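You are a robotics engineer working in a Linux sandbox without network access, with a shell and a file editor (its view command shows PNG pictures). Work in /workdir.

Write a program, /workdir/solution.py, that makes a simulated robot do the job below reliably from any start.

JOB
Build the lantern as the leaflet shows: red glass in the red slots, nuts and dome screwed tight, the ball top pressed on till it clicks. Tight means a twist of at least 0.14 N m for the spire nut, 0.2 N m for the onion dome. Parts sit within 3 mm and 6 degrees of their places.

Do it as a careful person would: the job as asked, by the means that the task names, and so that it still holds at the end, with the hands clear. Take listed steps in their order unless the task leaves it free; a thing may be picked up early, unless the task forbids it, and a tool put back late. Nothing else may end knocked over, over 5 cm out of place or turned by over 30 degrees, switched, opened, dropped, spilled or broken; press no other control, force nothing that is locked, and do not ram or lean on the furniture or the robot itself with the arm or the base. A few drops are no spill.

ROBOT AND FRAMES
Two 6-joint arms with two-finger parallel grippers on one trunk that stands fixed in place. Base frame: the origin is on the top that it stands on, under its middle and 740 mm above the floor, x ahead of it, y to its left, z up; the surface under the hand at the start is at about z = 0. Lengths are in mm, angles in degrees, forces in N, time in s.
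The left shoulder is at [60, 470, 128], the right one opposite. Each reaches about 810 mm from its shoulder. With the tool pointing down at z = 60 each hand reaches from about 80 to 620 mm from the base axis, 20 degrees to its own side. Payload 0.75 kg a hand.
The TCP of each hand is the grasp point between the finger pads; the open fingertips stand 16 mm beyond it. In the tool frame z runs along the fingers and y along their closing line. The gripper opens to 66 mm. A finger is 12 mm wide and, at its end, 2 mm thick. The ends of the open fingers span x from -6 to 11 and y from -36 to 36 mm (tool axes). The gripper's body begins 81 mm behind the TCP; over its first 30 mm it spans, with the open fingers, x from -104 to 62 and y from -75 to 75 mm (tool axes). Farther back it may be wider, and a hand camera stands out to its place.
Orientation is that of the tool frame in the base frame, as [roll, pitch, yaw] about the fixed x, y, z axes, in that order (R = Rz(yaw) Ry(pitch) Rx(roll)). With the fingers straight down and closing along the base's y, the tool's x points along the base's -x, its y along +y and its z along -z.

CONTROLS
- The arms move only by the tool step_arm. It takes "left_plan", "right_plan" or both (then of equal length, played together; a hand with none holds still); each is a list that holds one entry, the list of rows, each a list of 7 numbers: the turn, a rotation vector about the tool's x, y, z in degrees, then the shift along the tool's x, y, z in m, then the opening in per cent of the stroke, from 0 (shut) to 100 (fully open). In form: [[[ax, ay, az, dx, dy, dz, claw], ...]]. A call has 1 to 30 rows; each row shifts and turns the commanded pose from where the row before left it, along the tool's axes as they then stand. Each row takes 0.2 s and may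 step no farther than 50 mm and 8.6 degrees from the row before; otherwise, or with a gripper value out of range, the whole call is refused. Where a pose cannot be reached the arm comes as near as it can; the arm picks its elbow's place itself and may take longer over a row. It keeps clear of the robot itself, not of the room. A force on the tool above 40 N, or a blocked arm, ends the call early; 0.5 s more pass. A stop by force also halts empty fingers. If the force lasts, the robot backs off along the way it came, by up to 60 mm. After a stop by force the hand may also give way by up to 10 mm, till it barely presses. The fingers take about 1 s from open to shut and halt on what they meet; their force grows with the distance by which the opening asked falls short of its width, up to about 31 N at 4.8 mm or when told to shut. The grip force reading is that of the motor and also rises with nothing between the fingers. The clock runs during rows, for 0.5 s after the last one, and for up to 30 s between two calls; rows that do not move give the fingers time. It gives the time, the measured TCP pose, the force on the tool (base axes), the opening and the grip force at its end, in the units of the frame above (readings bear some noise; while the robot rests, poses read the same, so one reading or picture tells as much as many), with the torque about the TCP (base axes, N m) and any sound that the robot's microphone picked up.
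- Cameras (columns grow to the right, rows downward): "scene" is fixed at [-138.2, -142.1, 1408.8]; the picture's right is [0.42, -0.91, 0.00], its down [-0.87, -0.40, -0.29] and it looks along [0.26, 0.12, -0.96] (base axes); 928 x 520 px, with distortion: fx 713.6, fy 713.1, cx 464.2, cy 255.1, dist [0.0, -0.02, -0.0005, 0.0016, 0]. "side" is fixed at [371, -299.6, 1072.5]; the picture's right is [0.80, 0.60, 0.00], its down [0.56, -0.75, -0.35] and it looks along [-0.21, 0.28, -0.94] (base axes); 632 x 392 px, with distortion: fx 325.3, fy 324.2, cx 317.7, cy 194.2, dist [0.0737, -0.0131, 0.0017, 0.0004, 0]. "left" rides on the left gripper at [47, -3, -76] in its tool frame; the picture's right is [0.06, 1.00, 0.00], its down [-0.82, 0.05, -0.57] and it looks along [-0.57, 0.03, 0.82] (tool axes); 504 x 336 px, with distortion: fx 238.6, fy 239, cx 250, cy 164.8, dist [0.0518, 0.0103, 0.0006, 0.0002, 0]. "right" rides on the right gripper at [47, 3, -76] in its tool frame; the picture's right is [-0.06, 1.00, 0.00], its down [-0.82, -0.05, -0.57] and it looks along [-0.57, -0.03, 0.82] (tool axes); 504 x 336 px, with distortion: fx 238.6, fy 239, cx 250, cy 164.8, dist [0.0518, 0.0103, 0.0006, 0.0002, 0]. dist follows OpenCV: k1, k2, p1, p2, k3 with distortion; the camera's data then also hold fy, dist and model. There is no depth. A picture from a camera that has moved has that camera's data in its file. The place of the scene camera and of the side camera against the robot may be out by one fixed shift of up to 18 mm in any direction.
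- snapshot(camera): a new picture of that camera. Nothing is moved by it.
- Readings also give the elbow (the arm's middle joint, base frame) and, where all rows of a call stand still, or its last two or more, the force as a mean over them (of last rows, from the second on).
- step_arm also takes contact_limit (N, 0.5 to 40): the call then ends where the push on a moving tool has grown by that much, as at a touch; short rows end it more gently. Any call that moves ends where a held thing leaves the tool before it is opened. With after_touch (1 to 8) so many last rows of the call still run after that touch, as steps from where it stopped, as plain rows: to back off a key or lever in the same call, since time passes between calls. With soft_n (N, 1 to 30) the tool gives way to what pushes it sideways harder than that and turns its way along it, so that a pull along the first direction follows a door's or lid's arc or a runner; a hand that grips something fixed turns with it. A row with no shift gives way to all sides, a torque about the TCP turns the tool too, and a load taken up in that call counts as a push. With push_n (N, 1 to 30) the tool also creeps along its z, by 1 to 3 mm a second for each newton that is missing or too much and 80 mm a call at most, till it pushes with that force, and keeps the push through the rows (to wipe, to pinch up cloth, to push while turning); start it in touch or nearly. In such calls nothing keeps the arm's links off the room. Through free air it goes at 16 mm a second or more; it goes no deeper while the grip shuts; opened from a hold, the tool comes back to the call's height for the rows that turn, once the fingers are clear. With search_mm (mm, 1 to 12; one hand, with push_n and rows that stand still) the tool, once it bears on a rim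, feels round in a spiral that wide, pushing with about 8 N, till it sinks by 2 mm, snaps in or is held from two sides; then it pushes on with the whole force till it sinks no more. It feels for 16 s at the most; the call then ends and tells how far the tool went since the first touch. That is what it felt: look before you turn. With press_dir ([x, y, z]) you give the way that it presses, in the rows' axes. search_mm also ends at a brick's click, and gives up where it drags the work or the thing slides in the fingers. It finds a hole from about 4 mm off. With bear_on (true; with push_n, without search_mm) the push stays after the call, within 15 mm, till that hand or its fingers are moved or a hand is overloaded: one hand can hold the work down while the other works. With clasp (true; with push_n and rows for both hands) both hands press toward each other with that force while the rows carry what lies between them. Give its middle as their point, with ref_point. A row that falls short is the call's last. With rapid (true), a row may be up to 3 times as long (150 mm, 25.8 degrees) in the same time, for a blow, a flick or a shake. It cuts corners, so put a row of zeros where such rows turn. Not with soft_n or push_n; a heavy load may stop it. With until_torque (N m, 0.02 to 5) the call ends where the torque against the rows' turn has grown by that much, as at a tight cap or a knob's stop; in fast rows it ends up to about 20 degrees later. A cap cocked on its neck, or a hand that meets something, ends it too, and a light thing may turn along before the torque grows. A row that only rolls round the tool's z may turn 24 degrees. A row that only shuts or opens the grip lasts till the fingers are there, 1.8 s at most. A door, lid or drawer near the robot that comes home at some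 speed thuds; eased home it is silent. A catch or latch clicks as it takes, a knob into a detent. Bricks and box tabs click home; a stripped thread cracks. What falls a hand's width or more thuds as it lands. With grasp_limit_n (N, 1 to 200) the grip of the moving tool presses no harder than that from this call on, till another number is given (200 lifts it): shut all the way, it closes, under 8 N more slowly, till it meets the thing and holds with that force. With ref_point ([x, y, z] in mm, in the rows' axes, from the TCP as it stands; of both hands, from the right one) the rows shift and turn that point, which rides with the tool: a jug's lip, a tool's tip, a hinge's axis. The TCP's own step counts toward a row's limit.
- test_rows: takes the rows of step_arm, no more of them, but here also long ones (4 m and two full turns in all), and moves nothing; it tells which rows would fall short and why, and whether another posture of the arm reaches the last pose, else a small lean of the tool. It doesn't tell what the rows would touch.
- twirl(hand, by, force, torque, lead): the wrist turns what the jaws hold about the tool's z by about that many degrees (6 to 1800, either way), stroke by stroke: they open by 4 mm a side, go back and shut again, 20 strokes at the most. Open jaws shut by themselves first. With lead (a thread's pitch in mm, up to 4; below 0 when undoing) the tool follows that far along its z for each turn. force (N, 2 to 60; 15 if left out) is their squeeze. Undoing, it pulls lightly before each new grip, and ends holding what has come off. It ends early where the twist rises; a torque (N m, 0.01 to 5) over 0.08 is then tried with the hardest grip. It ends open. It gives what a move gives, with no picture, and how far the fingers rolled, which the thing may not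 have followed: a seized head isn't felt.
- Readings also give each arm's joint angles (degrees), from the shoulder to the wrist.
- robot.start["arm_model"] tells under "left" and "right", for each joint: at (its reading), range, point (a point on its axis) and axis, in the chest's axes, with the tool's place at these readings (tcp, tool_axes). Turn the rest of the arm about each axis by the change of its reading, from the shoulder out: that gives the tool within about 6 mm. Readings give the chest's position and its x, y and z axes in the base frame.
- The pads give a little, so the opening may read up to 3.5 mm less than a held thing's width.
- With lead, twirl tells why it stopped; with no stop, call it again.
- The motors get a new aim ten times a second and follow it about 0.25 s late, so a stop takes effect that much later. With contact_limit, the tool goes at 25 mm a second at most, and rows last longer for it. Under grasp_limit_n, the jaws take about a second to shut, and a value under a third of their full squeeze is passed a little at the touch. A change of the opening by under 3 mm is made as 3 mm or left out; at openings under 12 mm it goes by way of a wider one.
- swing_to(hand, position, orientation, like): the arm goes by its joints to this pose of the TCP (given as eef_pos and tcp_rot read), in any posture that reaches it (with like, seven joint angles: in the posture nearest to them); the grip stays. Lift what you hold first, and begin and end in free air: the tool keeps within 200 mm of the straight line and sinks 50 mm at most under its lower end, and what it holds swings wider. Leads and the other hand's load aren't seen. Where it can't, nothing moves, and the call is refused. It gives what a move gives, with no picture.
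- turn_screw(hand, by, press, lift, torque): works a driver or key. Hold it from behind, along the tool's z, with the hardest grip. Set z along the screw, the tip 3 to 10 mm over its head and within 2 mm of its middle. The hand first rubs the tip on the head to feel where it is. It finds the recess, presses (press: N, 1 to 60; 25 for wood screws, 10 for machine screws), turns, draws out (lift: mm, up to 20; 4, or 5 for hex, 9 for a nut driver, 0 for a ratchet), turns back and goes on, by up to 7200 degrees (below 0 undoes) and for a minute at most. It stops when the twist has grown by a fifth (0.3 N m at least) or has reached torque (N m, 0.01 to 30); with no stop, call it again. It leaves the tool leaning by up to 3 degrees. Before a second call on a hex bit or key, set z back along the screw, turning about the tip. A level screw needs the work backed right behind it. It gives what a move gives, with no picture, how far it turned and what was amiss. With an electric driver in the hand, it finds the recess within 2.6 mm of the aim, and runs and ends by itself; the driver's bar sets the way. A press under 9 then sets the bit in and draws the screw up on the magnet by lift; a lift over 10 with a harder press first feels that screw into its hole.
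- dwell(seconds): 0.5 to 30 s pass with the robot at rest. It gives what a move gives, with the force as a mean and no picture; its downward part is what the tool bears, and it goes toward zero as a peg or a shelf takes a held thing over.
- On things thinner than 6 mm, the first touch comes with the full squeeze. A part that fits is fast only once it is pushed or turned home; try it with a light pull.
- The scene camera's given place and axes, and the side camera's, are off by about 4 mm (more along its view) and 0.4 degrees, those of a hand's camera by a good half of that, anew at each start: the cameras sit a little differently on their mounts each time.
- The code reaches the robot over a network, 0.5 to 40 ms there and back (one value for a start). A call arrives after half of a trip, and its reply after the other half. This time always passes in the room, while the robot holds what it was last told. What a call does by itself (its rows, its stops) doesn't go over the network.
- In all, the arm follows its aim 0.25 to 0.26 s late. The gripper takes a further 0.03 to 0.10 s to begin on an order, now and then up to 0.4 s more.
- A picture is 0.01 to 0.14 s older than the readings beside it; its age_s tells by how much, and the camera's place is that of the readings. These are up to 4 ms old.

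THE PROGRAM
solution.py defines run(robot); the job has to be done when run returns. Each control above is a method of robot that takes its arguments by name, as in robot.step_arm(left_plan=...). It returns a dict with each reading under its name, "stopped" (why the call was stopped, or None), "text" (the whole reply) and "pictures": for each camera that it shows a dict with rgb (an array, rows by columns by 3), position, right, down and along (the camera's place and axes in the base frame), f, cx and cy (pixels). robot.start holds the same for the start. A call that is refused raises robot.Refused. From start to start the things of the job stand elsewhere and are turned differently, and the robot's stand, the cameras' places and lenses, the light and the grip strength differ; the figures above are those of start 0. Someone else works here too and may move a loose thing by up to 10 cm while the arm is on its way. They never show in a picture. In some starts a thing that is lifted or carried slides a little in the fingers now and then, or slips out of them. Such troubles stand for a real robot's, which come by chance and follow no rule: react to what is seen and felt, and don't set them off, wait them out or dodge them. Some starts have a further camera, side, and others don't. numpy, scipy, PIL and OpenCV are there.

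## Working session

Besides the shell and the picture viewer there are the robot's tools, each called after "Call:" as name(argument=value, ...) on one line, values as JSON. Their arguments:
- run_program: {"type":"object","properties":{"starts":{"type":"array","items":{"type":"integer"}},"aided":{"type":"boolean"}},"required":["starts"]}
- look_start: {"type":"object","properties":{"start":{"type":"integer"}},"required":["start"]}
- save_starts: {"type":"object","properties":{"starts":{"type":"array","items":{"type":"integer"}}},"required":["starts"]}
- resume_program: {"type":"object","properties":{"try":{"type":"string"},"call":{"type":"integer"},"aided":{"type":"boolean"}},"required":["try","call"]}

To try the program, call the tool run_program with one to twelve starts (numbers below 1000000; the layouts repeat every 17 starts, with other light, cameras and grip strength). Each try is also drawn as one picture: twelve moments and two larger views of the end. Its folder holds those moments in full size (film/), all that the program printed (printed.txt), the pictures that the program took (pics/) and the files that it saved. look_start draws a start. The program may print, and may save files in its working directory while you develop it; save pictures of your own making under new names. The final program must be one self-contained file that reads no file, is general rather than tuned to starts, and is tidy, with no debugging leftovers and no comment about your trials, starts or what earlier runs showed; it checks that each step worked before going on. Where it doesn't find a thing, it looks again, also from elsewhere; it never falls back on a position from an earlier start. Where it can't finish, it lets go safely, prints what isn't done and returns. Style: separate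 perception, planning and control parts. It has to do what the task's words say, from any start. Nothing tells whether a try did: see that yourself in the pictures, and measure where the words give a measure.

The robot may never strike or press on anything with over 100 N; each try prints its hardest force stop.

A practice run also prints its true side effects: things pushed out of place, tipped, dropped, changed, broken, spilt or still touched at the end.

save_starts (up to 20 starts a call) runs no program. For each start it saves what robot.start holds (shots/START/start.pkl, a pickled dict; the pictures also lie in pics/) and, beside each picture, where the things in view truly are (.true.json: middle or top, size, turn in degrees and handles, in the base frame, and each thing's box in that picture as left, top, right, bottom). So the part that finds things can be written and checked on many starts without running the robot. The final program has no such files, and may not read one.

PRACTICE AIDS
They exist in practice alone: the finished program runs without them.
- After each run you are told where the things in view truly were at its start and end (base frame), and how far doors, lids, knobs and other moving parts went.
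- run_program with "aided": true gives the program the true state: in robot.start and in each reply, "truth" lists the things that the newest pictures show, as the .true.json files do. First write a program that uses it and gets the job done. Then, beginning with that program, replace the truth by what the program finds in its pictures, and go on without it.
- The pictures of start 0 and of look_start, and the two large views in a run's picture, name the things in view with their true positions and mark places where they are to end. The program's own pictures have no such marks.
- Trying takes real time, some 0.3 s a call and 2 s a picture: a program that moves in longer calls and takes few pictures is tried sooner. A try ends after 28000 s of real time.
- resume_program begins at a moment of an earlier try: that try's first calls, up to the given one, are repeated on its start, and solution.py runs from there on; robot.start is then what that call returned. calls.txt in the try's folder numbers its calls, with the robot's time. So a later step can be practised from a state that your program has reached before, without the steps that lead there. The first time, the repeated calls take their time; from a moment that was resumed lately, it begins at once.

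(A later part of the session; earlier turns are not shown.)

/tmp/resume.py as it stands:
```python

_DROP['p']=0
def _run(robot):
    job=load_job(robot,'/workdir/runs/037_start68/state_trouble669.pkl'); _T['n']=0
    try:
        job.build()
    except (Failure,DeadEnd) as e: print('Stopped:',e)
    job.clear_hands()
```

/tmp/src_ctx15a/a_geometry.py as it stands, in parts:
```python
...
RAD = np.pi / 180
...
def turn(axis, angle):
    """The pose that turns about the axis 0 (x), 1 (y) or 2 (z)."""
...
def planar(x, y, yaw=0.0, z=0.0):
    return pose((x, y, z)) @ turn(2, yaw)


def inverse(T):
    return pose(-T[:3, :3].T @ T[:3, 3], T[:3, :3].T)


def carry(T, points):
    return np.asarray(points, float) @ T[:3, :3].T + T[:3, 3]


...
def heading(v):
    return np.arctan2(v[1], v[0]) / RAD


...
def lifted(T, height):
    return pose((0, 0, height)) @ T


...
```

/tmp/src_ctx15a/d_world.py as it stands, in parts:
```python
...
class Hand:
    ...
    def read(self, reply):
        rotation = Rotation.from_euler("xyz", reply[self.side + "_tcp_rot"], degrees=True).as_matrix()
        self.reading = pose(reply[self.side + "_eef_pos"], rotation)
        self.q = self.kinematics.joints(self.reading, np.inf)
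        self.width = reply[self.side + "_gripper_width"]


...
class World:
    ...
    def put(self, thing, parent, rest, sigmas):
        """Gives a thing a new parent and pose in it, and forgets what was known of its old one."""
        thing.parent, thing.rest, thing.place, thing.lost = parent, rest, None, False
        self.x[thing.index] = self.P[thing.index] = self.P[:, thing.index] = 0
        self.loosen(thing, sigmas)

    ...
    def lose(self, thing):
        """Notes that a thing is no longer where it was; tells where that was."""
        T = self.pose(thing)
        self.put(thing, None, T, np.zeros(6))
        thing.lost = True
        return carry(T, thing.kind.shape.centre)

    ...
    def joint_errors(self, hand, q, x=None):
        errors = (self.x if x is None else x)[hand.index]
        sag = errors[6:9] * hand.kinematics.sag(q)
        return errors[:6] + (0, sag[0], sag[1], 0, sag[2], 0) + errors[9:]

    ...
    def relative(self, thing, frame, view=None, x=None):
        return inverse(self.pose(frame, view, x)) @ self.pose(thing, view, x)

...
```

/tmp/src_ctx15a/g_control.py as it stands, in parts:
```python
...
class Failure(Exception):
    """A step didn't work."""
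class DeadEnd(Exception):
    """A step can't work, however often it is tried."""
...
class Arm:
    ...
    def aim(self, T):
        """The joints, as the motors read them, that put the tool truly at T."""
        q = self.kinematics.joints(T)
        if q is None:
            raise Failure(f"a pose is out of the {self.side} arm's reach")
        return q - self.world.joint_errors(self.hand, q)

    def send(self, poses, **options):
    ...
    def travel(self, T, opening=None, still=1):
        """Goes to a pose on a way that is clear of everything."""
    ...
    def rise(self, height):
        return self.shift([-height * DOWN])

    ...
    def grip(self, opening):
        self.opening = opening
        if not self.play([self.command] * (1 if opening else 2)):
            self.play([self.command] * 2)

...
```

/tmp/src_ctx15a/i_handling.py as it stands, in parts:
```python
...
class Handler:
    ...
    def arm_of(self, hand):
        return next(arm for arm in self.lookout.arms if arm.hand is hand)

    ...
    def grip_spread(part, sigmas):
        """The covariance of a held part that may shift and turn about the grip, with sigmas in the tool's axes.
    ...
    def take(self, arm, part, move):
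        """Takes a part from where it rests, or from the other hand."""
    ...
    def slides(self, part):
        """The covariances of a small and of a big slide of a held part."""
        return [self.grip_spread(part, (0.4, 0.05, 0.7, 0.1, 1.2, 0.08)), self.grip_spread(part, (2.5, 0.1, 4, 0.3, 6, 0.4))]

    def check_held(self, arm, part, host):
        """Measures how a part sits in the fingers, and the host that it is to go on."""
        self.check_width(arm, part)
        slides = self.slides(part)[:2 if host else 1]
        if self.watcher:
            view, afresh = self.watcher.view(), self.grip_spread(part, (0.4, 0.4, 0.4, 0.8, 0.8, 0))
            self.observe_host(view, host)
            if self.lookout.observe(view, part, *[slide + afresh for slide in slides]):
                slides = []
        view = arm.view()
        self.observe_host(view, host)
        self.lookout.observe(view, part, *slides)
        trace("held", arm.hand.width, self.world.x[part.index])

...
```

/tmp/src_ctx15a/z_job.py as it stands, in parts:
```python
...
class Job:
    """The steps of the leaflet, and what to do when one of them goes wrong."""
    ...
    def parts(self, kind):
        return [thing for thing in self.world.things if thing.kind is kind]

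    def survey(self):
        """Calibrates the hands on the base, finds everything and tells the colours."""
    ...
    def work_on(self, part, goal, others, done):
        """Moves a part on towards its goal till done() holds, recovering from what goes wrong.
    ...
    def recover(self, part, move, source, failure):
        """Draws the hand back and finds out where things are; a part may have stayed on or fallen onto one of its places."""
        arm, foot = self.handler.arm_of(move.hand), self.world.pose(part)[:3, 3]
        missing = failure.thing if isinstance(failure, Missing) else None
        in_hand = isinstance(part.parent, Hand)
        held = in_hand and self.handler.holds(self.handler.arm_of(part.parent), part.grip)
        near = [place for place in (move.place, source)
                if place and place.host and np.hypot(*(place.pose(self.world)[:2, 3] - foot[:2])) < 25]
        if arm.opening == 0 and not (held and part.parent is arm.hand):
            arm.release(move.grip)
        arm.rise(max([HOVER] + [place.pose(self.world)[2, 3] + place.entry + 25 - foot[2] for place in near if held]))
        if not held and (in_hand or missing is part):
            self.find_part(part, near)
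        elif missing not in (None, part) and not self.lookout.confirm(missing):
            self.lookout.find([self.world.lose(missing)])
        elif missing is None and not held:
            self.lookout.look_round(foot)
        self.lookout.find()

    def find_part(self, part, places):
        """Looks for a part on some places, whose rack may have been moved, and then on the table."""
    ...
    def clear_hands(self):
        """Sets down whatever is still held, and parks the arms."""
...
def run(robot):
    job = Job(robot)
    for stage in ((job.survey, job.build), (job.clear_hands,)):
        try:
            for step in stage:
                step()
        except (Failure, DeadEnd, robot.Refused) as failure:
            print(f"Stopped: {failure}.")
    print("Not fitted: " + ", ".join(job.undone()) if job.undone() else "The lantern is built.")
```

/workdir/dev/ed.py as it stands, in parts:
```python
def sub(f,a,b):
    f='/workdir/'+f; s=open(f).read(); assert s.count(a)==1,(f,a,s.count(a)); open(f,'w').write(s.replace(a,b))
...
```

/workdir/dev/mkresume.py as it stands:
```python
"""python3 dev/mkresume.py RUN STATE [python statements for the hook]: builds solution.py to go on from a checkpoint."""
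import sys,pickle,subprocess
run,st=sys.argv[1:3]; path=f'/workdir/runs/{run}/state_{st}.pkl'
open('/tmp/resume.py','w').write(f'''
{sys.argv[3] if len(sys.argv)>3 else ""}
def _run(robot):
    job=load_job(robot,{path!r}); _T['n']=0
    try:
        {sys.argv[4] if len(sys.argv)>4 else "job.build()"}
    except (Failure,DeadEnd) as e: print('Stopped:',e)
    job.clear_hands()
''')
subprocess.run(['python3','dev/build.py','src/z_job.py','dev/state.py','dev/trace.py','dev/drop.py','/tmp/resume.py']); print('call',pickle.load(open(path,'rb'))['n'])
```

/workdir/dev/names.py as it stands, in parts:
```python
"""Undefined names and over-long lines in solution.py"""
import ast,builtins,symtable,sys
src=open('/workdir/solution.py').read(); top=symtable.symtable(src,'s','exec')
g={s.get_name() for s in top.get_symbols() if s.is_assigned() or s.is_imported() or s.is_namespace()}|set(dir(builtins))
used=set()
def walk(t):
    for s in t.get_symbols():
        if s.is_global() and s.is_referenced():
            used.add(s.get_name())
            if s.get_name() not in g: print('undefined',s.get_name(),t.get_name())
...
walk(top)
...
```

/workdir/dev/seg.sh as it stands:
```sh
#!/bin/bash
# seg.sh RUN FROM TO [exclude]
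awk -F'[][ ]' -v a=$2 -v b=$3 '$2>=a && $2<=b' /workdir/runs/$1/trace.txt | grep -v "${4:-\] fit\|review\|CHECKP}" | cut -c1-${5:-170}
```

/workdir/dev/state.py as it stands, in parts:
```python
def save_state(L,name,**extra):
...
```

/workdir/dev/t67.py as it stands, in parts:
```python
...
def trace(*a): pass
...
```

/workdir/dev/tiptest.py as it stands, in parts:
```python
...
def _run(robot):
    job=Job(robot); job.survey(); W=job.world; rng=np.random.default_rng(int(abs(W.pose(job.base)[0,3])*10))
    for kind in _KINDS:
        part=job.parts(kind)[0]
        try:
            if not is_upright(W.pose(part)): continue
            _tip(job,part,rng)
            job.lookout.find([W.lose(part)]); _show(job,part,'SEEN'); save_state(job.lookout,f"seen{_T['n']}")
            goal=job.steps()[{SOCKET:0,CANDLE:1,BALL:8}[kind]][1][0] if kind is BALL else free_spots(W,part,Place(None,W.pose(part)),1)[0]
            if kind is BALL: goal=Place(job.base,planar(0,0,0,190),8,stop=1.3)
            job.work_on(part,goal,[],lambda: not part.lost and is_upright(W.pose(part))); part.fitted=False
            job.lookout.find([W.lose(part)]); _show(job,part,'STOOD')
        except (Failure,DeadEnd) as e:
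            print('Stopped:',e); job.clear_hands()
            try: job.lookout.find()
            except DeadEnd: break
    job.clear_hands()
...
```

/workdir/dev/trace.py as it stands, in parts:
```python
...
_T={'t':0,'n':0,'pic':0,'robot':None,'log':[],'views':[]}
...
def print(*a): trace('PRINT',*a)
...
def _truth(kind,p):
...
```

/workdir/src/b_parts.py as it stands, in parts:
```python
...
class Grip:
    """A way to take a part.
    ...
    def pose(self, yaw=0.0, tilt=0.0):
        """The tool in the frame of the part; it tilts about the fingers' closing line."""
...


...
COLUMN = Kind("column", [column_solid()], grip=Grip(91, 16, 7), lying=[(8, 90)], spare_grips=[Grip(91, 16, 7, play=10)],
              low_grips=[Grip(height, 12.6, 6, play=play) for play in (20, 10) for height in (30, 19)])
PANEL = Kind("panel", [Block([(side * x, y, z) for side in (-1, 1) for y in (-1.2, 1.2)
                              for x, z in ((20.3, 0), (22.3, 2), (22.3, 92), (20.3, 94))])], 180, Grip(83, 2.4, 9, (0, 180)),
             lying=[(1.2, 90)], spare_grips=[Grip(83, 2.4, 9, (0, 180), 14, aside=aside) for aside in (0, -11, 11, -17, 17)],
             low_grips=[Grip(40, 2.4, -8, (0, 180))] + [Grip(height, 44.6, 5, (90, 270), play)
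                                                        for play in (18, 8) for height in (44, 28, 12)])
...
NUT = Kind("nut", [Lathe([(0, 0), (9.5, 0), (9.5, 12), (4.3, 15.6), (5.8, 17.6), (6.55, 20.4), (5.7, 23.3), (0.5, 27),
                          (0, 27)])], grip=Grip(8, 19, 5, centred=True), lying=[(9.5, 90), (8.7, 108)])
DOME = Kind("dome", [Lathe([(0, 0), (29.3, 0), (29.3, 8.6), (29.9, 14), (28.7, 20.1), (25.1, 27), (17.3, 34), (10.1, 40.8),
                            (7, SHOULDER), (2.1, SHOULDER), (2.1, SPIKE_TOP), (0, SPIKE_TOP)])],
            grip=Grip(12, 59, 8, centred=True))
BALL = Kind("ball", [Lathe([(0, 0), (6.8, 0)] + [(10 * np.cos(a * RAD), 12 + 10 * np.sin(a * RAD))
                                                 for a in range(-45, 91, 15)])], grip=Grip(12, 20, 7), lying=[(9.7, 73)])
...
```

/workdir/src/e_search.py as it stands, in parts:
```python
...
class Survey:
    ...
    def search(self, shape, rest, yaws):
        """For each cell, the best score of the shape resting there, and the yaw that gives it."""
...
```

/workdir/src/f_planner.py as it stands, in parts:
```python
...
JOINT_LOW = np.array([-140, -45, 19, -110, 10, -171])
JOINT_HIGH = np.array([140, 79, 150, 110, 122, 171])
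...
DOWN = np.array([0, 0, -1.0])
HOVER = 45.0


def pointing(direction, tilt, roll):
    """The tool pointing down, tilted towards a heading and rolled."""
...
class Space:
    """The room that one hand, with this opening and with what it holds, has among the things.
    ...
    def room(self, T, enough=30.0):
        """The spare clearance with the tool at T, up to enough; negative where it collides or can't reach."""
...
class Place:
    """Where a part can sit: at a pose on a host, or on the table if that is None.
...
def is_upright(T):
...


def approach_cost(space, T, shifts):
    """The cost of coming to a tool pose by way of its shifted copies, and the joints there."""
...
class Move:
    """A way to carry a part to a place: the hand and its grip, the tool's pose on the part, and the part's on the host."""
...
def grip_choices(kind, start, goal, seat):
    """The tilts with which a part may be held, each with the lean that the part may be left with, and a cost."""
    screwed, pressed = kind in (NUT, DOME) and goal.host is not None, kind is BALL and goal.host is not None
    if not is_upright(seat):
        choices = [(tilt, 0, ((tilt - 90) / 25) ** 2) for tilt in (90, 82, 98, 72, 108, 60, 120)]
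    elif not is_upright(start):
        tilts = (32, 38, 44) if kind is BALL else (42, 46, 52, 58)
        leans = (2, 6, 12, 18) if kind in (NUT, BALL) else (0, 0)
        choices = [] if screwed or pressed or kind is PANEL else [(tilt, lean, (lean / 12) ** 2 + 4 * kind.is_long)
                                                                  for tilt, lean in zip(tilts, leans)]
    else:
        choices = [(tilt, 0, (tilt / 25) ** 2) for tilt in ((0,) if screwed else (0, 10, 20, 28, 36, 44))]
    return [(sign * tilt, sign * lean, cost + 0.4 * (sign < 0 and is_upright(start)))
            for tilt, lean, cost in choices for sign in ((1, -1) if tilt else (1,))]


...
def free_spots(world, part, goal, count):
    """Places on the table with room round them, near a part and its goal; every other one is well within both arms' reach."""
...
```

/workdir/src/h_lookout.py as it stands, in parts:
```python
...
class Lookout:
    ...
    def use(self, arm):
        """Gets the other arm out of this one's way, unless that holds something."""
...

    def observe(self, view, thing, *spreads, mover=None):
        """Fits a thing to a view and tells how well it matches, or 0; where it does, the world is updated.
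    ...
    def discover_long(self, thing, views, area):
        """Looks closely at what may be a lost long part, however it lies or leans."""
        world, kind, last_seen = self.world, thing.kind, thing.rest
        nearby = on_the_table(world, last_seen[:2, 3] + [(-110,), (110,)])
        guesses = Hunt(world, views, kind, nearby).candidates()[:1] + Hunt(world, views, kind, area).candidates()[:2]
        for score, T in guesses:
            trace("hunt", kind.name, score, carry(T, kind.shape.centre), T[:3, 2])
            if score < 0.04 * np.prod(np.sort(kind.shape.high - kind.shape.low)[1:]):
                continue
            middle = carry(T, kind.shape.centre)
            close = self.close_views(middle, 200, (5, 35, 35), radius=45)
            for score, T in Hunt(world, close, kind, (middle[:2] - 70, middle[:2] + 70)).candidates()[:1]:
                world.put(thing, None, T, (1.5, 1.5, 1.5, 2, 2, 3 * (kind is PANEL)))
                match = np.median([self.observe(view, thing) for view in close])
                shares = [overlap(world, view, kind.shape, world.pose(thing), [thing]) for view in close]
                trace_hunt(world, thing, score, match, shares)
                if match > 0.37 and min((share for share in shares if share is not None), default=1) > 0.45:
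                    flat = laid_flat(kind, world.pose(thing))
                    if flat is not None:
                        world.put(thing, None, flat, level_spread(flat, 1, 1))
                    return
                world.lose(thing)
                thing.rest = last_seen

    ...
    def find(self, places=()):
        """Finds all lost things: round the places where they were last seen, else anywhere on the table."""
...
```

```bash
cd /workdir; cat src/j_fastening.py; dev/seg.sh 039_start85 1060 1125 "review\|CHECKP\|settle" 150 | head -70
```

```text
# ======================================================================================
# Skills: fastening
# ======================================================================================

STROKE = 165.0


class Thread:
    """How a part is screwed on.

    stride: the turn between two checks of the twist near the seat. step: the turn between them when tightening.
    tight: the twist reading, in N m, that counts as tight, with a margin. plenty: the one at which tightening ends.
    aside: how far off the tool's axis the part is taken for tightening, as it creeps along the pads.
    """

    def __init__(self, stride, step, tight, plenty, aside):
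        self.stride, self.step, self.tight, self.plenty, self.aside = stride, step, tight, plenty, aside


THREADS = {NUT: Thread(46, 8, 0.16, 0.24, 2.8), DOME: Thread(18, 4, 0.23, 0.33, 2.0)}


class Fastener:
    """Screws and presses parts home that sit at the start of their threads or pegs."""

    def __init__(self, handler):
        self.handler, self.lookout, self.world = handler, handler.lookout, handler.world

    def measure(self, arm, part):
        """The height of a part over its seat."""
        view = arm.view()
        self.handler.observe_host(view, part.parent, [part])
        if not self.lookout.observe(view, part, np.diag([0.1, 0.1, 1.0, 0.1, 0.1, 0]) ** 2):
            raise Missing(part, "on the lantern")
        return (self.world.pose(part) - part.place.pose(self.world))[2, 3]

    def over(self, arm, part):
        """The upright tool pose that grips a part with the wrist turned as it is."""
        x, y, z = self.world.pose(part)[:3, 3]
        return planar(x, y, heading(-arm.tool[:, 0]), z) @ part.grip.pose()

    def regrip(self, arm, part, roll, aside=0.3):
        """Lets go, turns the wrist back and takes the part anew, with its axis this far off the tool's."""
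        arm.release(part.grip)
        arm.roll(roll)
        height = self.measure(arm, part)
        arm.settle(self.over(arm, part) @ pose((-aside, 0, 0)), np.array([0, 0, 10.0]), [0.5], (1.0, 2.0, 3.0))
        arm.grip(0)
        self.handler.check_width(arm, part)
        trace("regrip", height, self.world.relative(part, arm.hand)[:3, 3])
        return height

    def run_down(self, arm, stride):
        """One stroke; tells whether it ended at a rising twist."""
        twists = []
        for angle in np.arange(STROKE, arm.hand.q[5] + 5, -stride)[::-1]:
            arm.roll(angle)
            twists.append(arm.twist)
            if arm.twist > 0.12:
                break
        trace("run", np.array(twists), arm.hand.width)
        return max(twists, default=0) > 0.12

    def tighten(self, arm, thread):
        """Turns on in small steps, till the twist is plenty or the pads slip; tells the twist that was reached."""
        twists, axis = [], pose((thread.aside, 0, 0))
        arm.relax()
        arm.play(arm.led([arm.goal]))
        while len(twists) * thread.step < 64 and sum(twist > thread.plenty for twist in twists) < 2:
            arm.play([arm.command @ axis @ turn(2, thread.step) @ inverse(axis)])
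            twists.append(arm.twist)
        trace("tighten", np.array(twists), arm.hand.width)
        return max(np.mean(twists[k:k + 3]) for k in range(max(len(twists) - 2, 1)))

    def screw(self, arm, part):
        """Screws a part down and tightens it; where the twist has little to spare, it does so up to three times."""
        thread, twists = THREADS[part.kind], []
        self.run_down(arm, thread.stride)
        for _ in range(16):
            height = self.regrip(arm, part, -STROKE)
            if self.run_down(arm, 165 if part.kind is NUT and height > 1.5 else thread.stride):
                self.regrip(arm, part, -30.0, thread.aside)
                twists.append(self.tighten(arm, thread))
                if max(twists) > thread.tight * (1.25 if len(twists) < 3 else 1):
                    return
                if len(twists) == 5:
                    break
        raise Failure(f"the {part.kind.name} doesn't get tight")

    @staticmethod
    def push_till_click(arm, forces):
        for force in [*forces, None]:
            if "snap" in arm.sounds or "click" in arm.sounds:
                return True
            if force:
                arm.push(force)
                trace("push", force, arm.sounds, arm.hand.width)
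        return False

    def on_top(self, arm, ball):
        """The tool pose with the fingertips on the ball's top; it leans about the ball's middle as far as the reach needs."""
        space, middle = Space(self.world, arm.hand, 0), carry(self.world.pose(ball), (0, 0, ball.grip.height))
        across = np.cross(unit((arm.kinematics.shoulder - middle) * (1, 1, 0)), DOWN)
        poses = [pose(middle) @ from_twist(np.r_[0, 0, 0, lean * across]) @ pose(-middle) @ lifted(self.over(arm, ball), 17.5)
                 for lean in range(0, 36, 5)]
        return next((T for T in poses if space.joints(lifted(T, 22)) is not None), poses[-1])

    def press(self, arm, ball):
        """Presses the ball till it clicks: held at first, then with the fingertips on its top."""
        if self.handler.holds(arm, ball.grip):
            if self.push_till_click(arm, (13, 16)):
                return
            self.handler.let_go(arm, ball)
        self.measure(arm, ball)
        arm.grip(12.5)
        arm.settle(self.on_top(arm, ball), np.array([0, 0, FINGERTIP]), (18, 10.5, 4.5, 0), (0.8, 2.0, 3.0))
        clicked = self.push_till_click(arm, (16, 20, 25))
        arm.rise(10)
        if not clicked:
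            raise Failure(f"the {ball.kind.name} doesn't click")

    def fasten(self, arm, part, move):
        self.lookout.use(arm)
        if not self.handler.holds(arm, part.grip):
            arm.travel(lifted(self.world.pose(part) @ move.hold, HOVER), part.grip.opening)
            if part.kind is not BALL:
                self.regrip(arm, part, arm.hand.q[5])
        (self.press if part.kind is BALL else self.screw)(arm, part)
        self.handler.let_go(arm, part)
[1062 1454s] gripped dome 57.40 32.60 [-1.3, 8.5, 5.4]
[1063 1456s] lifted 57.40 [138.07 -33.44  22.24]
[1066 1461s] fit 1066 base None
[1066 1461s] fit 1066 roof match 0.77 n 123 cost 1.52 d [-0.26 -0.33  0.17 -0.05  0.02  0.19]
[1066 1461s] fit 1066 dome match 0.56 n 279 cost 3.65 d [ 0.89  0.93  0.09 -0.64  0.02 -0.  ]
[1066 1461s] held 57.40 [ 0.85  0.84  0.07 -0.63  0.02  0.  ]
[1071 1465s] sink 0.40 reached 2.17 [ 1.2  -0.22  1.77 -0.32 -0.2  -0.16] [14.6, -25.3, 9.2]
[1072 1466s] sink -1.70 reached 2.17 [ 1.1  -0.22  3.87 -0.32 -0.2  -0.16] [13.6, -24.0, 9.3]
[1081 1473s] run [0.05 0.06 0.1  0.06 0.12 0.05 0.09 0.05 0.07] 57.20
[1084 1478s] fit 1084 base None
[1084 1478s] fit 1084 roof match 0.69 n 111 cost 1.57 d [-0.15  0.12  0.17 -0.04  0.1   0.03]
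[1084 1478s] fit 1084 dome match 0.53 n 284 cost 5.87 d [ 1.85  1.08 -1.1   0.62 -0.5   0.01]
[1087 1480s] regrip 1.26 [ 0.6   1.1  19.33]
[1090 1483s] run [0.07 0.08 0.17] 57.20
[1093 1486s] fit 1093 base None
[1093 1486s] fit 1093 roof match 0.88 n 86 cost 3.47 d [-0.25 -0.28 -0.07 -0.07 -0.06 -0.2 ]
[1093 1486s] fit 1093 dome None
[1093 1486s] PRINT Trouble: the dome is not on the lantern.
[1093 1486s] TROUBLE the dome is not on the lantern [314.25  16.91 163.17] ['fasten', 'screw', 'regrip', 'measure'] 
[1098 1492s] fit 1096 dome match 0.70 n 125 cost 2.87 d [ 1.08 -0.67  0.68 -0.77 -0.77  0.01]
[1098 1492s] fit 1098 dome match 0.47 n 127 cost 0.34 d [-0.55 -0.   -0.13  0.1   0.02 -0.  ]
[1102 1499s] fit 1102 base None
[1102 1499s] fit 1102 roof match 0.93 n 105 cost 1.50 d [-0.26 -0.54  0.31 -0.07  0.    0.1 ]
[1102 1499s] fit 1102 dome match 0.63 n 212 cost 3.75 d [-0.19  0.47  0.61  0.05  0.56 -0.01]
[1104 1503s] regrip 2.04 [ 0.61 -0.76 18.93]
[1111 1508s] run [0.06 0.06 0.11 0.06 0.09 0.06 0.05] 57.80
[1114 1513s] fit 1114 base None
[1114 1513s] fit 1114 roof match 0.70 n 107 cost 3.60 d [-0.26  0.42 -0.24 -0.03  0.09  0.05]
[1114 1513s] fit 1114 dome match 0.56 n 293 cost 11.69 d [-0.22  0.46 -0.53  0.5   0.5  -0.07]
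[1119 1517s] regrip 1.65 [-0.23  1.45 20.84]
[1121 1519s] run [0.06 0.13] 58.10
[1124 1521s] fit 1124 base None
[1124 1521s] fit 1124 roof match 0.83 n 98 cost 3.08 d [ 0.09 -0.18  0.17 -0.09 -0.07 -0.2 ]
[1124 1521s] fit 1124 dome match 0.52 n 285 cost 4.66 d [ 0.13 -0.39  0.08 -0.15 -0.26 -0.04]
```

```bash
cd /workdir; dev/seg.sh 039_start85 1124 1175 "review\|CHECKP\|settle\|base None\|roof match" 170 | head -30; echo; for d in runs/03[679]_start*; do echo ${d: -11} $(awk '/move dome/{f=1} /DONE.*dome/{f=0; print "|",$NF,$(NF-1)} f&&/regrip/{printf "%s ",$4}' $d/trace.txt); done
```

```text
[1124 1521s] fit 1124 dome match 0.52 n 285 cost 4.66 d [ 0.13 -0.39  0.08 -0.15 -0.26 -0.04]
[1126 1524s] regrip 1.64 [ 1.39 -0.48 20.55]
[1143 1536s] tighten [0.05 0.06 0.1  0.08 0.12 0.06 0.07 0.06 0.1  0.07 0.07 0.02 0.09 0.1  0.11 0.08] 58.00
[1146 1540s] fit 1146 dome match 0.58 n 275 cost 4.20 d [ 0.05  0.3  -0.44  0.3   0.08 -0.  ]
[1150 1544s] regrip 1.25 [ 0.79  0.98 19.56]
[1166 1556s] run [0.05 0.08 0.09 0.07 0.06 0.06 0.1  0.04 0.1  0.07 0.06 0.05 0.04 0.03 0.12 0.19] 57.60
[1169 1558s] fit 1169 dome match 0.55 n 283 cost 4.85 d [ 0.1  -0.14 -0.71 -0.34 -0.08  0.01]
[1172 1562s] regrip 0.56 [ 2.27 -0.17 20.11]

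036_start60 1.62 1.10 0.56 | 162.99] 36.25
036_start61 2.81 1.81 0.80 | 163.56] -20.32
036_start62 2.70 1.66 0.62 | 163.22] -54.31
036_start63 2.80 1.83 0.15 | 163.05] -52.3
036_start64 2.47 1.67 0.66 | 162.31] -55.56
036_start65 2.35 1.64 1.35 0.43 | 162.51] -33.84
036_start66 2.52 1.24 0.38 | 162.32] -25.63
036_start67 2.50 1.38 0.50 | 162.97] -7.82
037_start68
037_start69 2.73 1.55 0.61 | 163.52] -100.34
037_start70 2.56 1.21 0.36 | 162.94] -16.64
037_start71 2.68 1.60 0.55 | 163.38] -54.67
037_start72 2.51 1.46 0.59 | 163.11] -36.6
037_start73 2.41 1.41 1.12 0.91 0.23 | 162.73] -35.05
037_start74 2.22 1.43 0.64 | 162.98] -25.08
037_start75 2.51 1.43 0.50 | ] 163.2
037_start76 2.66 1.56 0.80 | 163.08] -55.6
037_start77 2.41 1.51 0.64 | 163.02] 38.25
037_start78 2.46 1.57 1.02 0.80 0.48 | ] 162.9
037_start79 2.19 1.11 0.31 | 162.87] -48.64
039_start80 2.24 1.67 0.83 0.82 0.27 | 163.21] -51.11
039_start81 2.28 1.29 0.54 | 162.52] -55.65
039_start82 1.94 1.04 0.25 | 162.88] -40.5
039_start83
039_start84 2.20 1.35 0.69 | 163.61] -3.33
039_start85 1.26 the 2.04 1.65 1.64 1.25 0.56 | 162.49] 17.71
039_start86 2.49 1.60 0.40 | 162.48] -98.23
039_start87 2.44 1.30 0.35 | 162.45] -19.95
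039_start88 2.51 1.46 1.08 | 163.64] -58.83
039_start89 2.25 1.44 0.27 | 162.67] -36.14
039_start90 2.29 1.34 0.37 | 162.89] -25.76
039_start91 1.88 1.29 0.18 | 162.61] -31.35
```

```bash
cd /workdir; dev/seg.sh 039_start85 1172 1200 "review\|CHECKP\|settle\|base None\|roof match" 170 | head -8; echo; dev/seg.sh 039_start91 596 640 "review\|CHECKP\|settle\|fit" 170 | head -40
```

```text
[1172 1562s] regrip 0.56 [ 2.27 -0.17 20.11]
[1176 1565s] tighten [0.31 0.35 0.44] 58.00
[1178 1568s] DONE 19 dome [315.38  17.71 162.49] 
[1178 1568s] move ball right 4.73 tilt 20.00 grip 12 20 7 direct True [315.41  17.72 182.49]
[1181 1577s] fit 1181 ball match 0.63 n 52 cost 0.94 d [-0.04  0.8   0.23 -0.    0.01 -0.01]
[1184 1580s] fit 1184 ball match 0.76 n 74 cost 1.45 d [-0.18 -0.14  0.47 -0.25 -0.09  0.02]
[1187 1583s] gripped ball 18.10 33.60 [-0.4, -0.1, 10.1]
[1188 1584s] lifted 18.10 [ 246.57 -321.52   34.7 ]

[597 775s] placed panel [ 0.36  0.22 -0.09  0.16 -0.25 -0.07]
[597 775s] DONE 14 panel [316.38  21.46  63.33] 
[597 775s] move nut right 13.76 tilt 58.00 grip 8 19 5 direct False [170.    40.     2.94]
[606 805s] gripped nut 17.70 33.80 [-4.6, -2.0, 5.0]
[607 806s] lifted 17.70 [ 501.41 -250.01   36.43]
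[607 806s] tight exit 25.00 -0.69 5
[607 806s] tight exit 15.00 -0.69 5
[607 806s] tight exit 6.00 -0.69 5
[607 806s] tight exit 1.00 -0.69 5
[607 806s] PRINT Trouble: the right arm has no clear way.
[607 806s] TROUBLE the right arm has no clear way [ 488.74 -254.66   36.84] ['insert', 'bring', '_travel2', 'travel'] 
[608 824s] tight exit 25.00 -0.69 5
[608 824s] tight exit 15.00 -0.69 5
[608 824s] tight exit 6.00 -0.69 5
[608 824s] tight exit 1.00 -0.69 5
[608 824s] PRINT Trouble: the right arm has no clear way.
[608 824s] TROUBLE the right arm has no clear way [ 489.19 -253.9    76.72] ['insert', 'bring', '_travel2', 'travel'] 
[612 844s] held 17.70 [ 0.34  0.06  0.    0.08 -0.57  0.04]
[620 850s] sink -2 reached 1.14 [-0.35  1.49  3.14  0.21 -0.18 -0.05] [2.8, 1.2, 4.6]
[623 853s] placed nut [ 0.17 -1.96 -0.65 -0.6  -0.06 -0.  ]
[623 853s] move nut right 15.12 tilt 58.00 grip 8 19 5 direct False [170.    40.     2.94]
[631 884s] gripped nut 17.70 32.90 [1.3, -1.1, 6.4]
[632 885s] lifted 17.70 [ 504.9  -255.8    27.18]
[635 906s] held 17.70 [ 0.21  0.01 -1.35 -0.06 -2.16 -0.03]
```

```bash
cd /workdir; export OMP_NUM_THREADS=1 OPENBLAS_NUM_THREADS=1; cat > /tmp/e.py <<'E'
exec(open('/workdir/dev/ed.py').read())
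sub('src/z_job.py','''        near = [place for place in (move.place, source)
                if place and place.host and np.hypot(*(place.pose(self.world)[:2, 3] - foot[:2])) < 25]
''','''        distances = {place: np.hypot(*(place.pose(self.world)[:2, 3] - foot[:2]))
                     for place in (move.place, source) if place and place.host}
        near = [place for place, distance in distances.items() if distance < 25]
''')
sub('src/z_job.py','''            self.find_part(part, near)
''','''            places = [place for place in distances if place in near or (in_hand and place is source)]
            self.find_part(part, sorted(places, key=distances.get))
''')
sub('src/i_handling.py','''        """The covariances of a small and of a big slide of a held part."""
        return [self.grip_spread(part, (0.4, 0.05, 0.7, 0.1, 1.2, 0.08)), self.grip_spread(part, (2.5, 0.1, 4, 0.3, 6, 0.4))]
''','''        """The covariances of a small and of a big slide of a held part; a column may also hang askew."""
        askew = [(2, 1, 2, 2, 3, 0.3)] if part.kind is COLUMN else []
        return [self.grip_spread(part, s) for s in [(0.4, 0.05, 0.7, 0.1, 1.2, 0.08), (2.5, 0.1, 4, 0.3, 6, 0.4), *askew]]
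''')
sub('src/i_handling.py','self.slides(part)[:2 if host else 1]','self.slides(part)[:None if host else 1]')
sub('src/g_control.py','''        if q is None:
            raise Failure(f"a pose is out of the {self.side} arm's reach")
        return q - self.world.joint_errors(self.hand, q)
''','''        reading = None if q is None else q - self.world.joint_errors(self.hand, q)
        if q is None or np.any(((reading < JOINT_LOW - 4) | (reading > JOINT_HIGH + 4))[:5]):
            raise Failure(f"a pose is out of the {self.side} arm's reach")
        return reading
''')
sub('src/h_lookout.py','match = np.median([self.observe(view, thing) for view in close])','match = np.median([self.observe(view, thing) for view in close[::-1]])')
E
python3 /tmp/e.py; cat dev/drop.py; grep -n "def trace_fit" -A14 dev/trace.py | cut -c1-220
```

```text
# ---- development: deliberate drops ----
_DROP={'kinds':(COLUMN,PANEL),'p':1.0,'transit':0.35,'done':set(),'rng':None}
_insert=Handler.insert
def _insert2(self,arm,part,move):
    D=_DROP
    if D['rng'] is None: D['rng']=np.random.default_rng(int(abs(self.world.pose(self.world.things[0])[:2,3].sum())*7)+globals().get('_SEED',0))
    rng=D['rng']
    if part.kind in D['kinds'] and part not in D['done'] and (move.place.host is not None):
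        D['done'].add(part)
        if rng.random()<D['p']:
            W=self.world
            if rng.random()<D['transit']:
                sp=Space(W,arm.hand,arm.hand.width); g=sp.joints(self.tool_for(arm,part,move,move.place.way(W)[-1])[0])
                path=g is not None and sp.path(arm.kinematics.joints(arm.tool),g)
                if path:
                    qs=[a+(b-a)*s for a,b in zip(path,path[1:]) for s in np.linspace(0,1,12)[1:]]
                    far=[k for k,q in enumerate(qs) if np.linalg.norm((arm.kinematics.forward(q)-W.pose(W.things[0]))[:2,3])>140]
                    if far:
                        k=far[rng.integers(len(far))]; arm.follow([path[0]]+[path[i] for i in range(1,k//11+1)]+[qs[k]])
                how='transit'
            else:
                d=polar(rng.uniform(2,9),rng.uniform(0,360),-rng.uniform(2,10)); arm.shift([d]); how='lift'
            arm.grip(arm.hand.width+14); arm.rise(30); arm.grip(0); trace('DROPPED',part.kind.name,how,W.pose(part)[:3,3])
            self.check_width(arm,part)
    return _insert(self,arm,part,move)
Handler.insert=_insert2
_work=Job.work_on
def _work2(self,part,goal,others,done):
    try: _work(self,part,goal,others,done)
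    except NoRoute: save_state(self.lookout,f"noroute{_T['n']}"); raise
Job.work_on=_work2
20:def trace_fit(world,view,thing,fit,which=()):
21-    E=world.relative(thing,view.hand.camera,view); n=getattr(view,'n',0)
22-    if fit is None: trace('fit',n,thing.kind.name,None)
23-    else: trace('fit',n,thing.kind.name,'match',fit.match,'n',fit.count,'cost',fit.cost,'d',to_twist(inverse(E)@fit.T),*(['LOOSE'] if which and not which[0] else []))
24-    o=world.in_view(view,[thing])
25-    _draw(world,view,[(thing.kind.shape,E,o,(255,0,255))]+([(thing.kind.shape,fit.T,o,(0,255,0))] if fit else []),f"f{n:04d}_{thing.kind.name.replace(' ','_')}.jpg")
26-def _truth(kind,p):
27-    key={'socket':'socket','candle':'short candle','column':'lantern column','panel':' panel','roof':'roof','nut':'nut','dome':'onion','ball':'ball','base':'lantern base','column rack':'column board','panel rack':'pan
28-    ts=[t for t in _T.get('truth',[]) if key in t['name']]
29-    if not ts: return ''
30-    t=min(ts,key=lambda t:np.linalg.norm(np.array(t['centre'])-p)); return f"TRUE {t['name']} {t['centre']} yaw {t['yaw']} tilt {t['tilt']} z {t['foot_top_z']}"
31-def trace_survey(job):
32-    W=job.world
33-    for t in W.things:
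34-        if t.parent is None: p=carry(W.pose(t),t.kind.shape.centre); trace('FOUND',t.kind.name,t.lost,p,heading(W.pose(t)[:,0]),W.pose(t)[2,2])
```

```bash
cd /workdir; python3 dev/mkresume.py 039_start83 trouble305 "_DROP['p']=0" "W=job.world; h=W.hands['left']; part=W.children(h)[0]; part.grip=COLUMN.grip; rack=job.racks[0]; src=min((Place(rack,rack_place(k),PEG) for k in range(6)),key=lambda p:np.hypot(*(p.pose(W)[:2,3]-(246,319)))); job.recover(part,Move(0,h,part.grip,None,Place(job.base,rod_place(0,16),100)),src,Failure()); trace('RECOVERED',part.place is src); job.fit_all(*job.steps()[2])"; python3 dev/names.py
```

```text
call 305
unused ['finger_solids']
unused methods []
```

Call:
resume_program(try="039_start83", call=305)

```text
start 83: the program ran to its end; ended at 525 s after 75 calls; force stops 0; side effects: none; picture: runs/040_start83/film.png
truly, at the start (base frame, mm): lantern base middle [257.0, -23.0, 63.0], turned -83.0 degrees; candle socket middle [428.0, -263.0, 14.0], turned -56.0 degrees; short candle middle [445.0, -93.0, 29.0], turned 45.0 degrees; lantern column middle [228.0, 368.0, 60.0], turned -72.0 degrees; pierced brass panel middle [447.0, 373.0, 59.0], turned -31.0 degrees; lantern column middle [244.0, 320.0, 60.0], turned -72.0 degrees; red glass panel middle [445.0, 223.0, 59.0], turned -31.0 degrees; lantern column middle [260.0, 273.0, 60.0], turned -72.0 degrees; pierced brass panel middle [446.0, 323.0, 59.0], turned -31.0 degrees; lantern column middle [275.0, 225.0, 60.0], turned -72.0 degrees; red glass panel middle [444.0, 173.0, 59.0], turned -31.0 degrees; lantern column middle [291.0, 178.0, 60.0], turned -72.0 degrees; pierced brass panel middle [445.0, 273.0, 59.0], turned -31.0 degrees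; lantern column middle [307.0, 130.0, 60.0], turned -72.0 degrees; red glass panel middle [443.0, 123.0, 59.0], turned -31.0 degrees; lantern roof middle [165.0, -303.0, 14.0], turned -85.0 degrees
truly, at the end (base frame, mm): lantern base middle [257.0, -23.0, 63.0], turned -83.0 degrees; candle socket middle [257.0, -23.0, 30.0], turned -18.0 degrees; short candle middle [257.0, -23.0, 57.0], turned 68.0 degrees; lantern column middle [249.0, 39.0, 64.0], turned -113.0 degrees; pierced brass panel middle [447.0, 373.0, 59.0], turned -31.0 degrees; lantern column middle [200.0, 2.0, 64.0], turned -85.0 degrees; red glass panel middle [445.0, 223.0, 59.0], turned -31.0 degrees; lantern column middle [306.0, 15.0, 64.0], turned -98.0 degrees; pierced brass panel middle [446.0, 323.0, 59.0], turned -31.0 degrees; lantern column middle [207.0, -59.0, 64.0], turned -98.0 degrees; red glass panel middle [444.0, 173.0, 59.0], turned -31.0 degrees; lantern column middle [314.0, -47.0, 64.0], turned -83.0 degrees; pierced brass panel middle [445.0, 273.0, 59.0], turned -31.0 degrees; lantern column middle [264.0, -85.0, 64.0], turned -84.0 degrees; red glass panel middle [443.0, 123.0, 59.0], turned -31.0 degrees; lantern roof middle [165.0, -303.0, 14.0], turned -85.0 degrees
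troubles 0 | [73 517s] CHECKPOINT done8 call 73 | [75 525s] real 125.49 cpu 7.77 MB 196
```

```bash
cd /workdir; python3 - <<'E'
import glob,re,numpy as np
tot=0;ws=0
for d in sorted(glob.glob('/workdir/runs/0[23]*_start*')):
    try: L=open(d+'/trace.txt').read().split('\n')
    except: continue
    if any('DROPPED' in l for l in L) or not any('FOUND' in l for l in L): continue
    tot+=1; kind=None; any_=0
    for i,l in enumerate(L):
        m=re.search(r'\] move (\w+) .*\[(.*)\]',l)
        if m: kind=m[1]; goal=np.array(m[2].split(),float)
        m=re.match(r'\[(\d+) (\d+)s\] lifted',l)
        if m: t0=int(m[2])
        m=re.match(r'\[(\d+) (\d+)s\] gripped',l)
        if m: tg=int(m[2])
        if 'REPLY' in l and 'left the tool' in l:
            t=int(re.match(r'\[\d+ (\d+)s',l)[1]); tr=[x for x in L[i:i+6] if 'TROUBLE' in x]
            if not tr: continue
            p=np.array(re.search(r'\[([-\d. e]+)\] \[',tr[0])[1].split(),float); any_=1
            print(d[-11:],kind,'dt',t-tg,'z %.0f'%p[2],'to goal %.0f'%np.hypot(*(p-goal)[:2]),'goalz %.0f'%goal[2],'thud' if 'thud' in l else '', tr[0].split("['")[-1][:28])
    ws+=any_
print(tot,ws)
E
```

```text
020_start22 panel dt 1 z 94 to goal 396 goalz 16  take', 'check_width'] TRUE p
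020_start22 roof dt 2 z 48 to goal 251 goalz 112  take', 'check_width'] TRUE l
020_start22 roof dt 3 z 48 to goal 251 goalz 112  take', 'check_width'] TRUE l
020_start27 nut dt 2 z 44 to goal 370 goalz 3  take', 'check_width'] 
020_start27 nut dt 3 z 142 to goal 107 goalz 0  insert', 'bring', '_travel2'
020_start30 panel dt 2 z 94 to goal 380 goalz 16  take', 'check_width'] TRUE p
025_start31 panel dt 2 z 91 to goal 390 goalz 16  take', 'check_width'] TRUE p
025_start31 dome dt 2 z 67 to goal 414 goalz 135  take', 'check_width'] 
025_start36 panel dt 4 z 186 to goal 259 goalz 16  insert', 'bring', '_travel2'
025_start38 panel dt 2 z 92 to goal 243 goalz 16  take', 'check_width'] TRUE r
025_start38 panel dt 6 z 212 to goal 48 goalz 16 thud insert', 'bring', '_travel2'
025_start40 nut dt 98 z 131 to goal 1 goalz 117  fasten', 'screw', 'run_down'
029_start44 column dt 2 z 103 to goal 340 goalz 17  take', 'check_width'] 
033_start52 nut dt 3 z 76 to goal 28 goalz 3  insert', 'bring', '_travel2'
033_start53 dome dt 2 z 72 to goal 426 goalz 135  take', 'check_width'] 
033_start56 column dt 2 z 105 to goal 276 goalz 16  take', 'check_width'] 
033_start56 column dt 2 z 104 to goal 306 goalz 16  take', 'check_width'] 
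033_start59 column dt 2 z 103 to goal 336 goalz 16  take', 'check_width'] 
033_start59 ball dt 2 z 42 to goal 197 goalz 183  take', 'check_width'] 
036_start62 column dt 2 z 105 to goal 342 goalz 16  take', 'check_width'] 
036_start64 nut dt 3 z 115 to goal 57 goalz 0  insert', 'bring', '_travel2'
037_start70 socket dt 3 z 183 to goal 111 goalz 16  insert', 'bring', '_travel2'
037_start70 nut dt 4 z 213 to goal 212 goalz 116 thud insert', 'bring', '_travel2'
037_start72 panel dt 3 z 112 to goal 114 goalz 16  insert', 'bring', '_travel2'
037_start72 roof dt 3 z 191 to goal 251 goalz 112  insert', 'bring', '_travel2'
037_start73 nut dt 10 z 87 to goal 331 goalz 10  insert', 'bring', '_travel2'
037_start73 dome dt 2 z 67 to goal 413 goalz 135  take', 'check_width'] 
037_start77 column dt 2 z 105 to goal 220 goalz 16  take', 'check_width'] 
039_start81 panel dt 2 z 95 to goal 334 goalz 16  take', 'check_width'] 
039_start82 roof dt 1 z 50 to goal 295 goalz 113  take', 'check_width'] 
039_start82 nut dt 4 z 234 to goal 204 goalz 117 thud insert', 'bring', '_travel2'
039_start83 column dt 4 z 175 to goal 234 goalz 16  insert', 'bring', '_travel2'
039_start91 column dt 2 z 105 to goal 306 goalz 16  take', 'check_width'] 
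72 22
```

```bash
cd /workdir; export OMP_NUM_THREADS=1 OPENBLAS_NUM_THREADS=1; cat > /tmp/e.py <<'E'
exec(open('/workdir/dev/ed.py').read())
sub('src/b_parts.py','grip=Grip(12, 59, 8, centred=True))','grip=Grip(12, 59, 8, centred=True), lying=[(19.1, 129)])')
sub('src/f_planner.py','''        tilts = (32, 38, 44) if kind is BALL else (42, 46, 52, 58)
        leans = (2, 6, 12, 18) if kind in (NUT, BALL) else (0, 0)
        choices = [] if screwed or pressed or kind is PANEL else [(tilt, lean, (lean / 12) ** 2 + 4 * kind.is_long)
                                                                  for tilt, lean in zip(tilts, leans)]
''','''        choices = [] if screwed or pressed else [(tilt, lean, (lean / 12) ** 2 + 4 * kind.is_long)
                                                 for tilt, lean in STAND_UPS.get(kind, [(42, 0), (46, 0)])]
''')
sub('src/f_planner.py','''HOVER = 45.0
''','''HOVER = 45.0
STAND_UPS = {NUT: [(42, 2), (46, 6), (52, 12), (58, 18)], BALL: [(32, 2), (38, 6), (44, 12)],
             DOME: [(76, 34), (84, 40)], PANEL: []}
''')
E
python3 /tmp/e.py; cat > dev/tipdome.py <<'E'

def _tip(job,part,rng,angles):
    W=job.world; h=job.handler; T0=W.pose(part); kind=part.kind
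    opts=[]
    for hand in W.hands.values():
        sp=Space(W,hand,kind.grip.opening,[part],[],grasping=True)
        for yaw in range(0,360,15):
            for tilt in (44,-44):
                hold=kind.grip.pose(yaw,tilt); c=approach_cost(sp,T0@hold,[-HOVER*DOWN])[0]
                if c<np.inf: opts.append((c,hand,hold))
    c,hand,hold=min(opts,key=lambda o:o[0])
    spot=free_spots(W,part,Place(None,T0),1)[0]
    move=Move(0,hand,kind.grip,hold,spot,spot.rest); arm=job.lookout.use(h.arm_of(hand))
    h.take(arm,part,move)
    sp=Space(W,arm.hand,66); held=W.relative(part,arm.hand)
    for k in range(6000):
        P=pose(spot.rest[:3,3]+(0,0,36+k/100))@turn(2,rng.uniform(0,360))@turn(1,rng.uniform(*angles))@turn(2,rng.uniform(0,360))@pose(-kind.shape.centre)
        T=P@inverse(held)
        if abs(T[2,1])<0.15 and T[2,2]<-0.3 and sp.room(T,8)>4 and sp.room(lifted(T,45),8)>4: break
    else: raise DeadEnd('no tip pose')
    arm.travel(T); arm.grip(min(arm.hand.width+20,66)); arm.rise(45)
    W.put(part,None,W.pose(part),np.zeros(6)); trace('DROPPED',part.kind.name,k,np.arccos(P[2,2])/RAD)
def _show(job,part,label):
    W=job.world; T=W.pose(part); p=carry(T,part.kind.shape.centre)
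    trace(label,part.kind.name,p,'tilt',np.arccos(T[2,2])/RAD,'head',heading(T[:,2]),_truth(part.kind,p))
def _run(robot):
    job=Job(robot); job.survey(); W=job.world; rng=np.random.default_rng(int(abs(W.pose(job.base)[0,3])*10))
    for kind in _KINDS:
        part=job.parts(kind)[0]
        try:
            if not is_upright(W.pose(part)): continue
            _tip(job,part,rng,(100,115))
            try: job.lookout.find([W.lose(part)])
            finally: _show(job,part,'SEEN'); save_state(job.lookout,f"seen{_T['n']}")
            goal=Place(job.base,planar(0,0,0,135),8,stop=1.3)
            job.work_on(part,goal,[],lambda: not part.lost and is_upright(W.pose(part))); part.fitted=False
            job.lookout.find([W.lose(part)]); _show(job,part,'STOOD')
        except (Failure,DeadEnd) as e:
            print('Stopped:',e); job.clear_hands()
            try: job.lookout.find()
            except DeadEnd: break
    job.clear_hands()
_KINDS=[DOME]*3
E
python3 dev/build.py src/z_job.py dev/state.py dev/trace.py dev/tipdome.py; python3 dev/names.py
```

```text
unused ['finger_solids', 'load_job']
unused methods []
```

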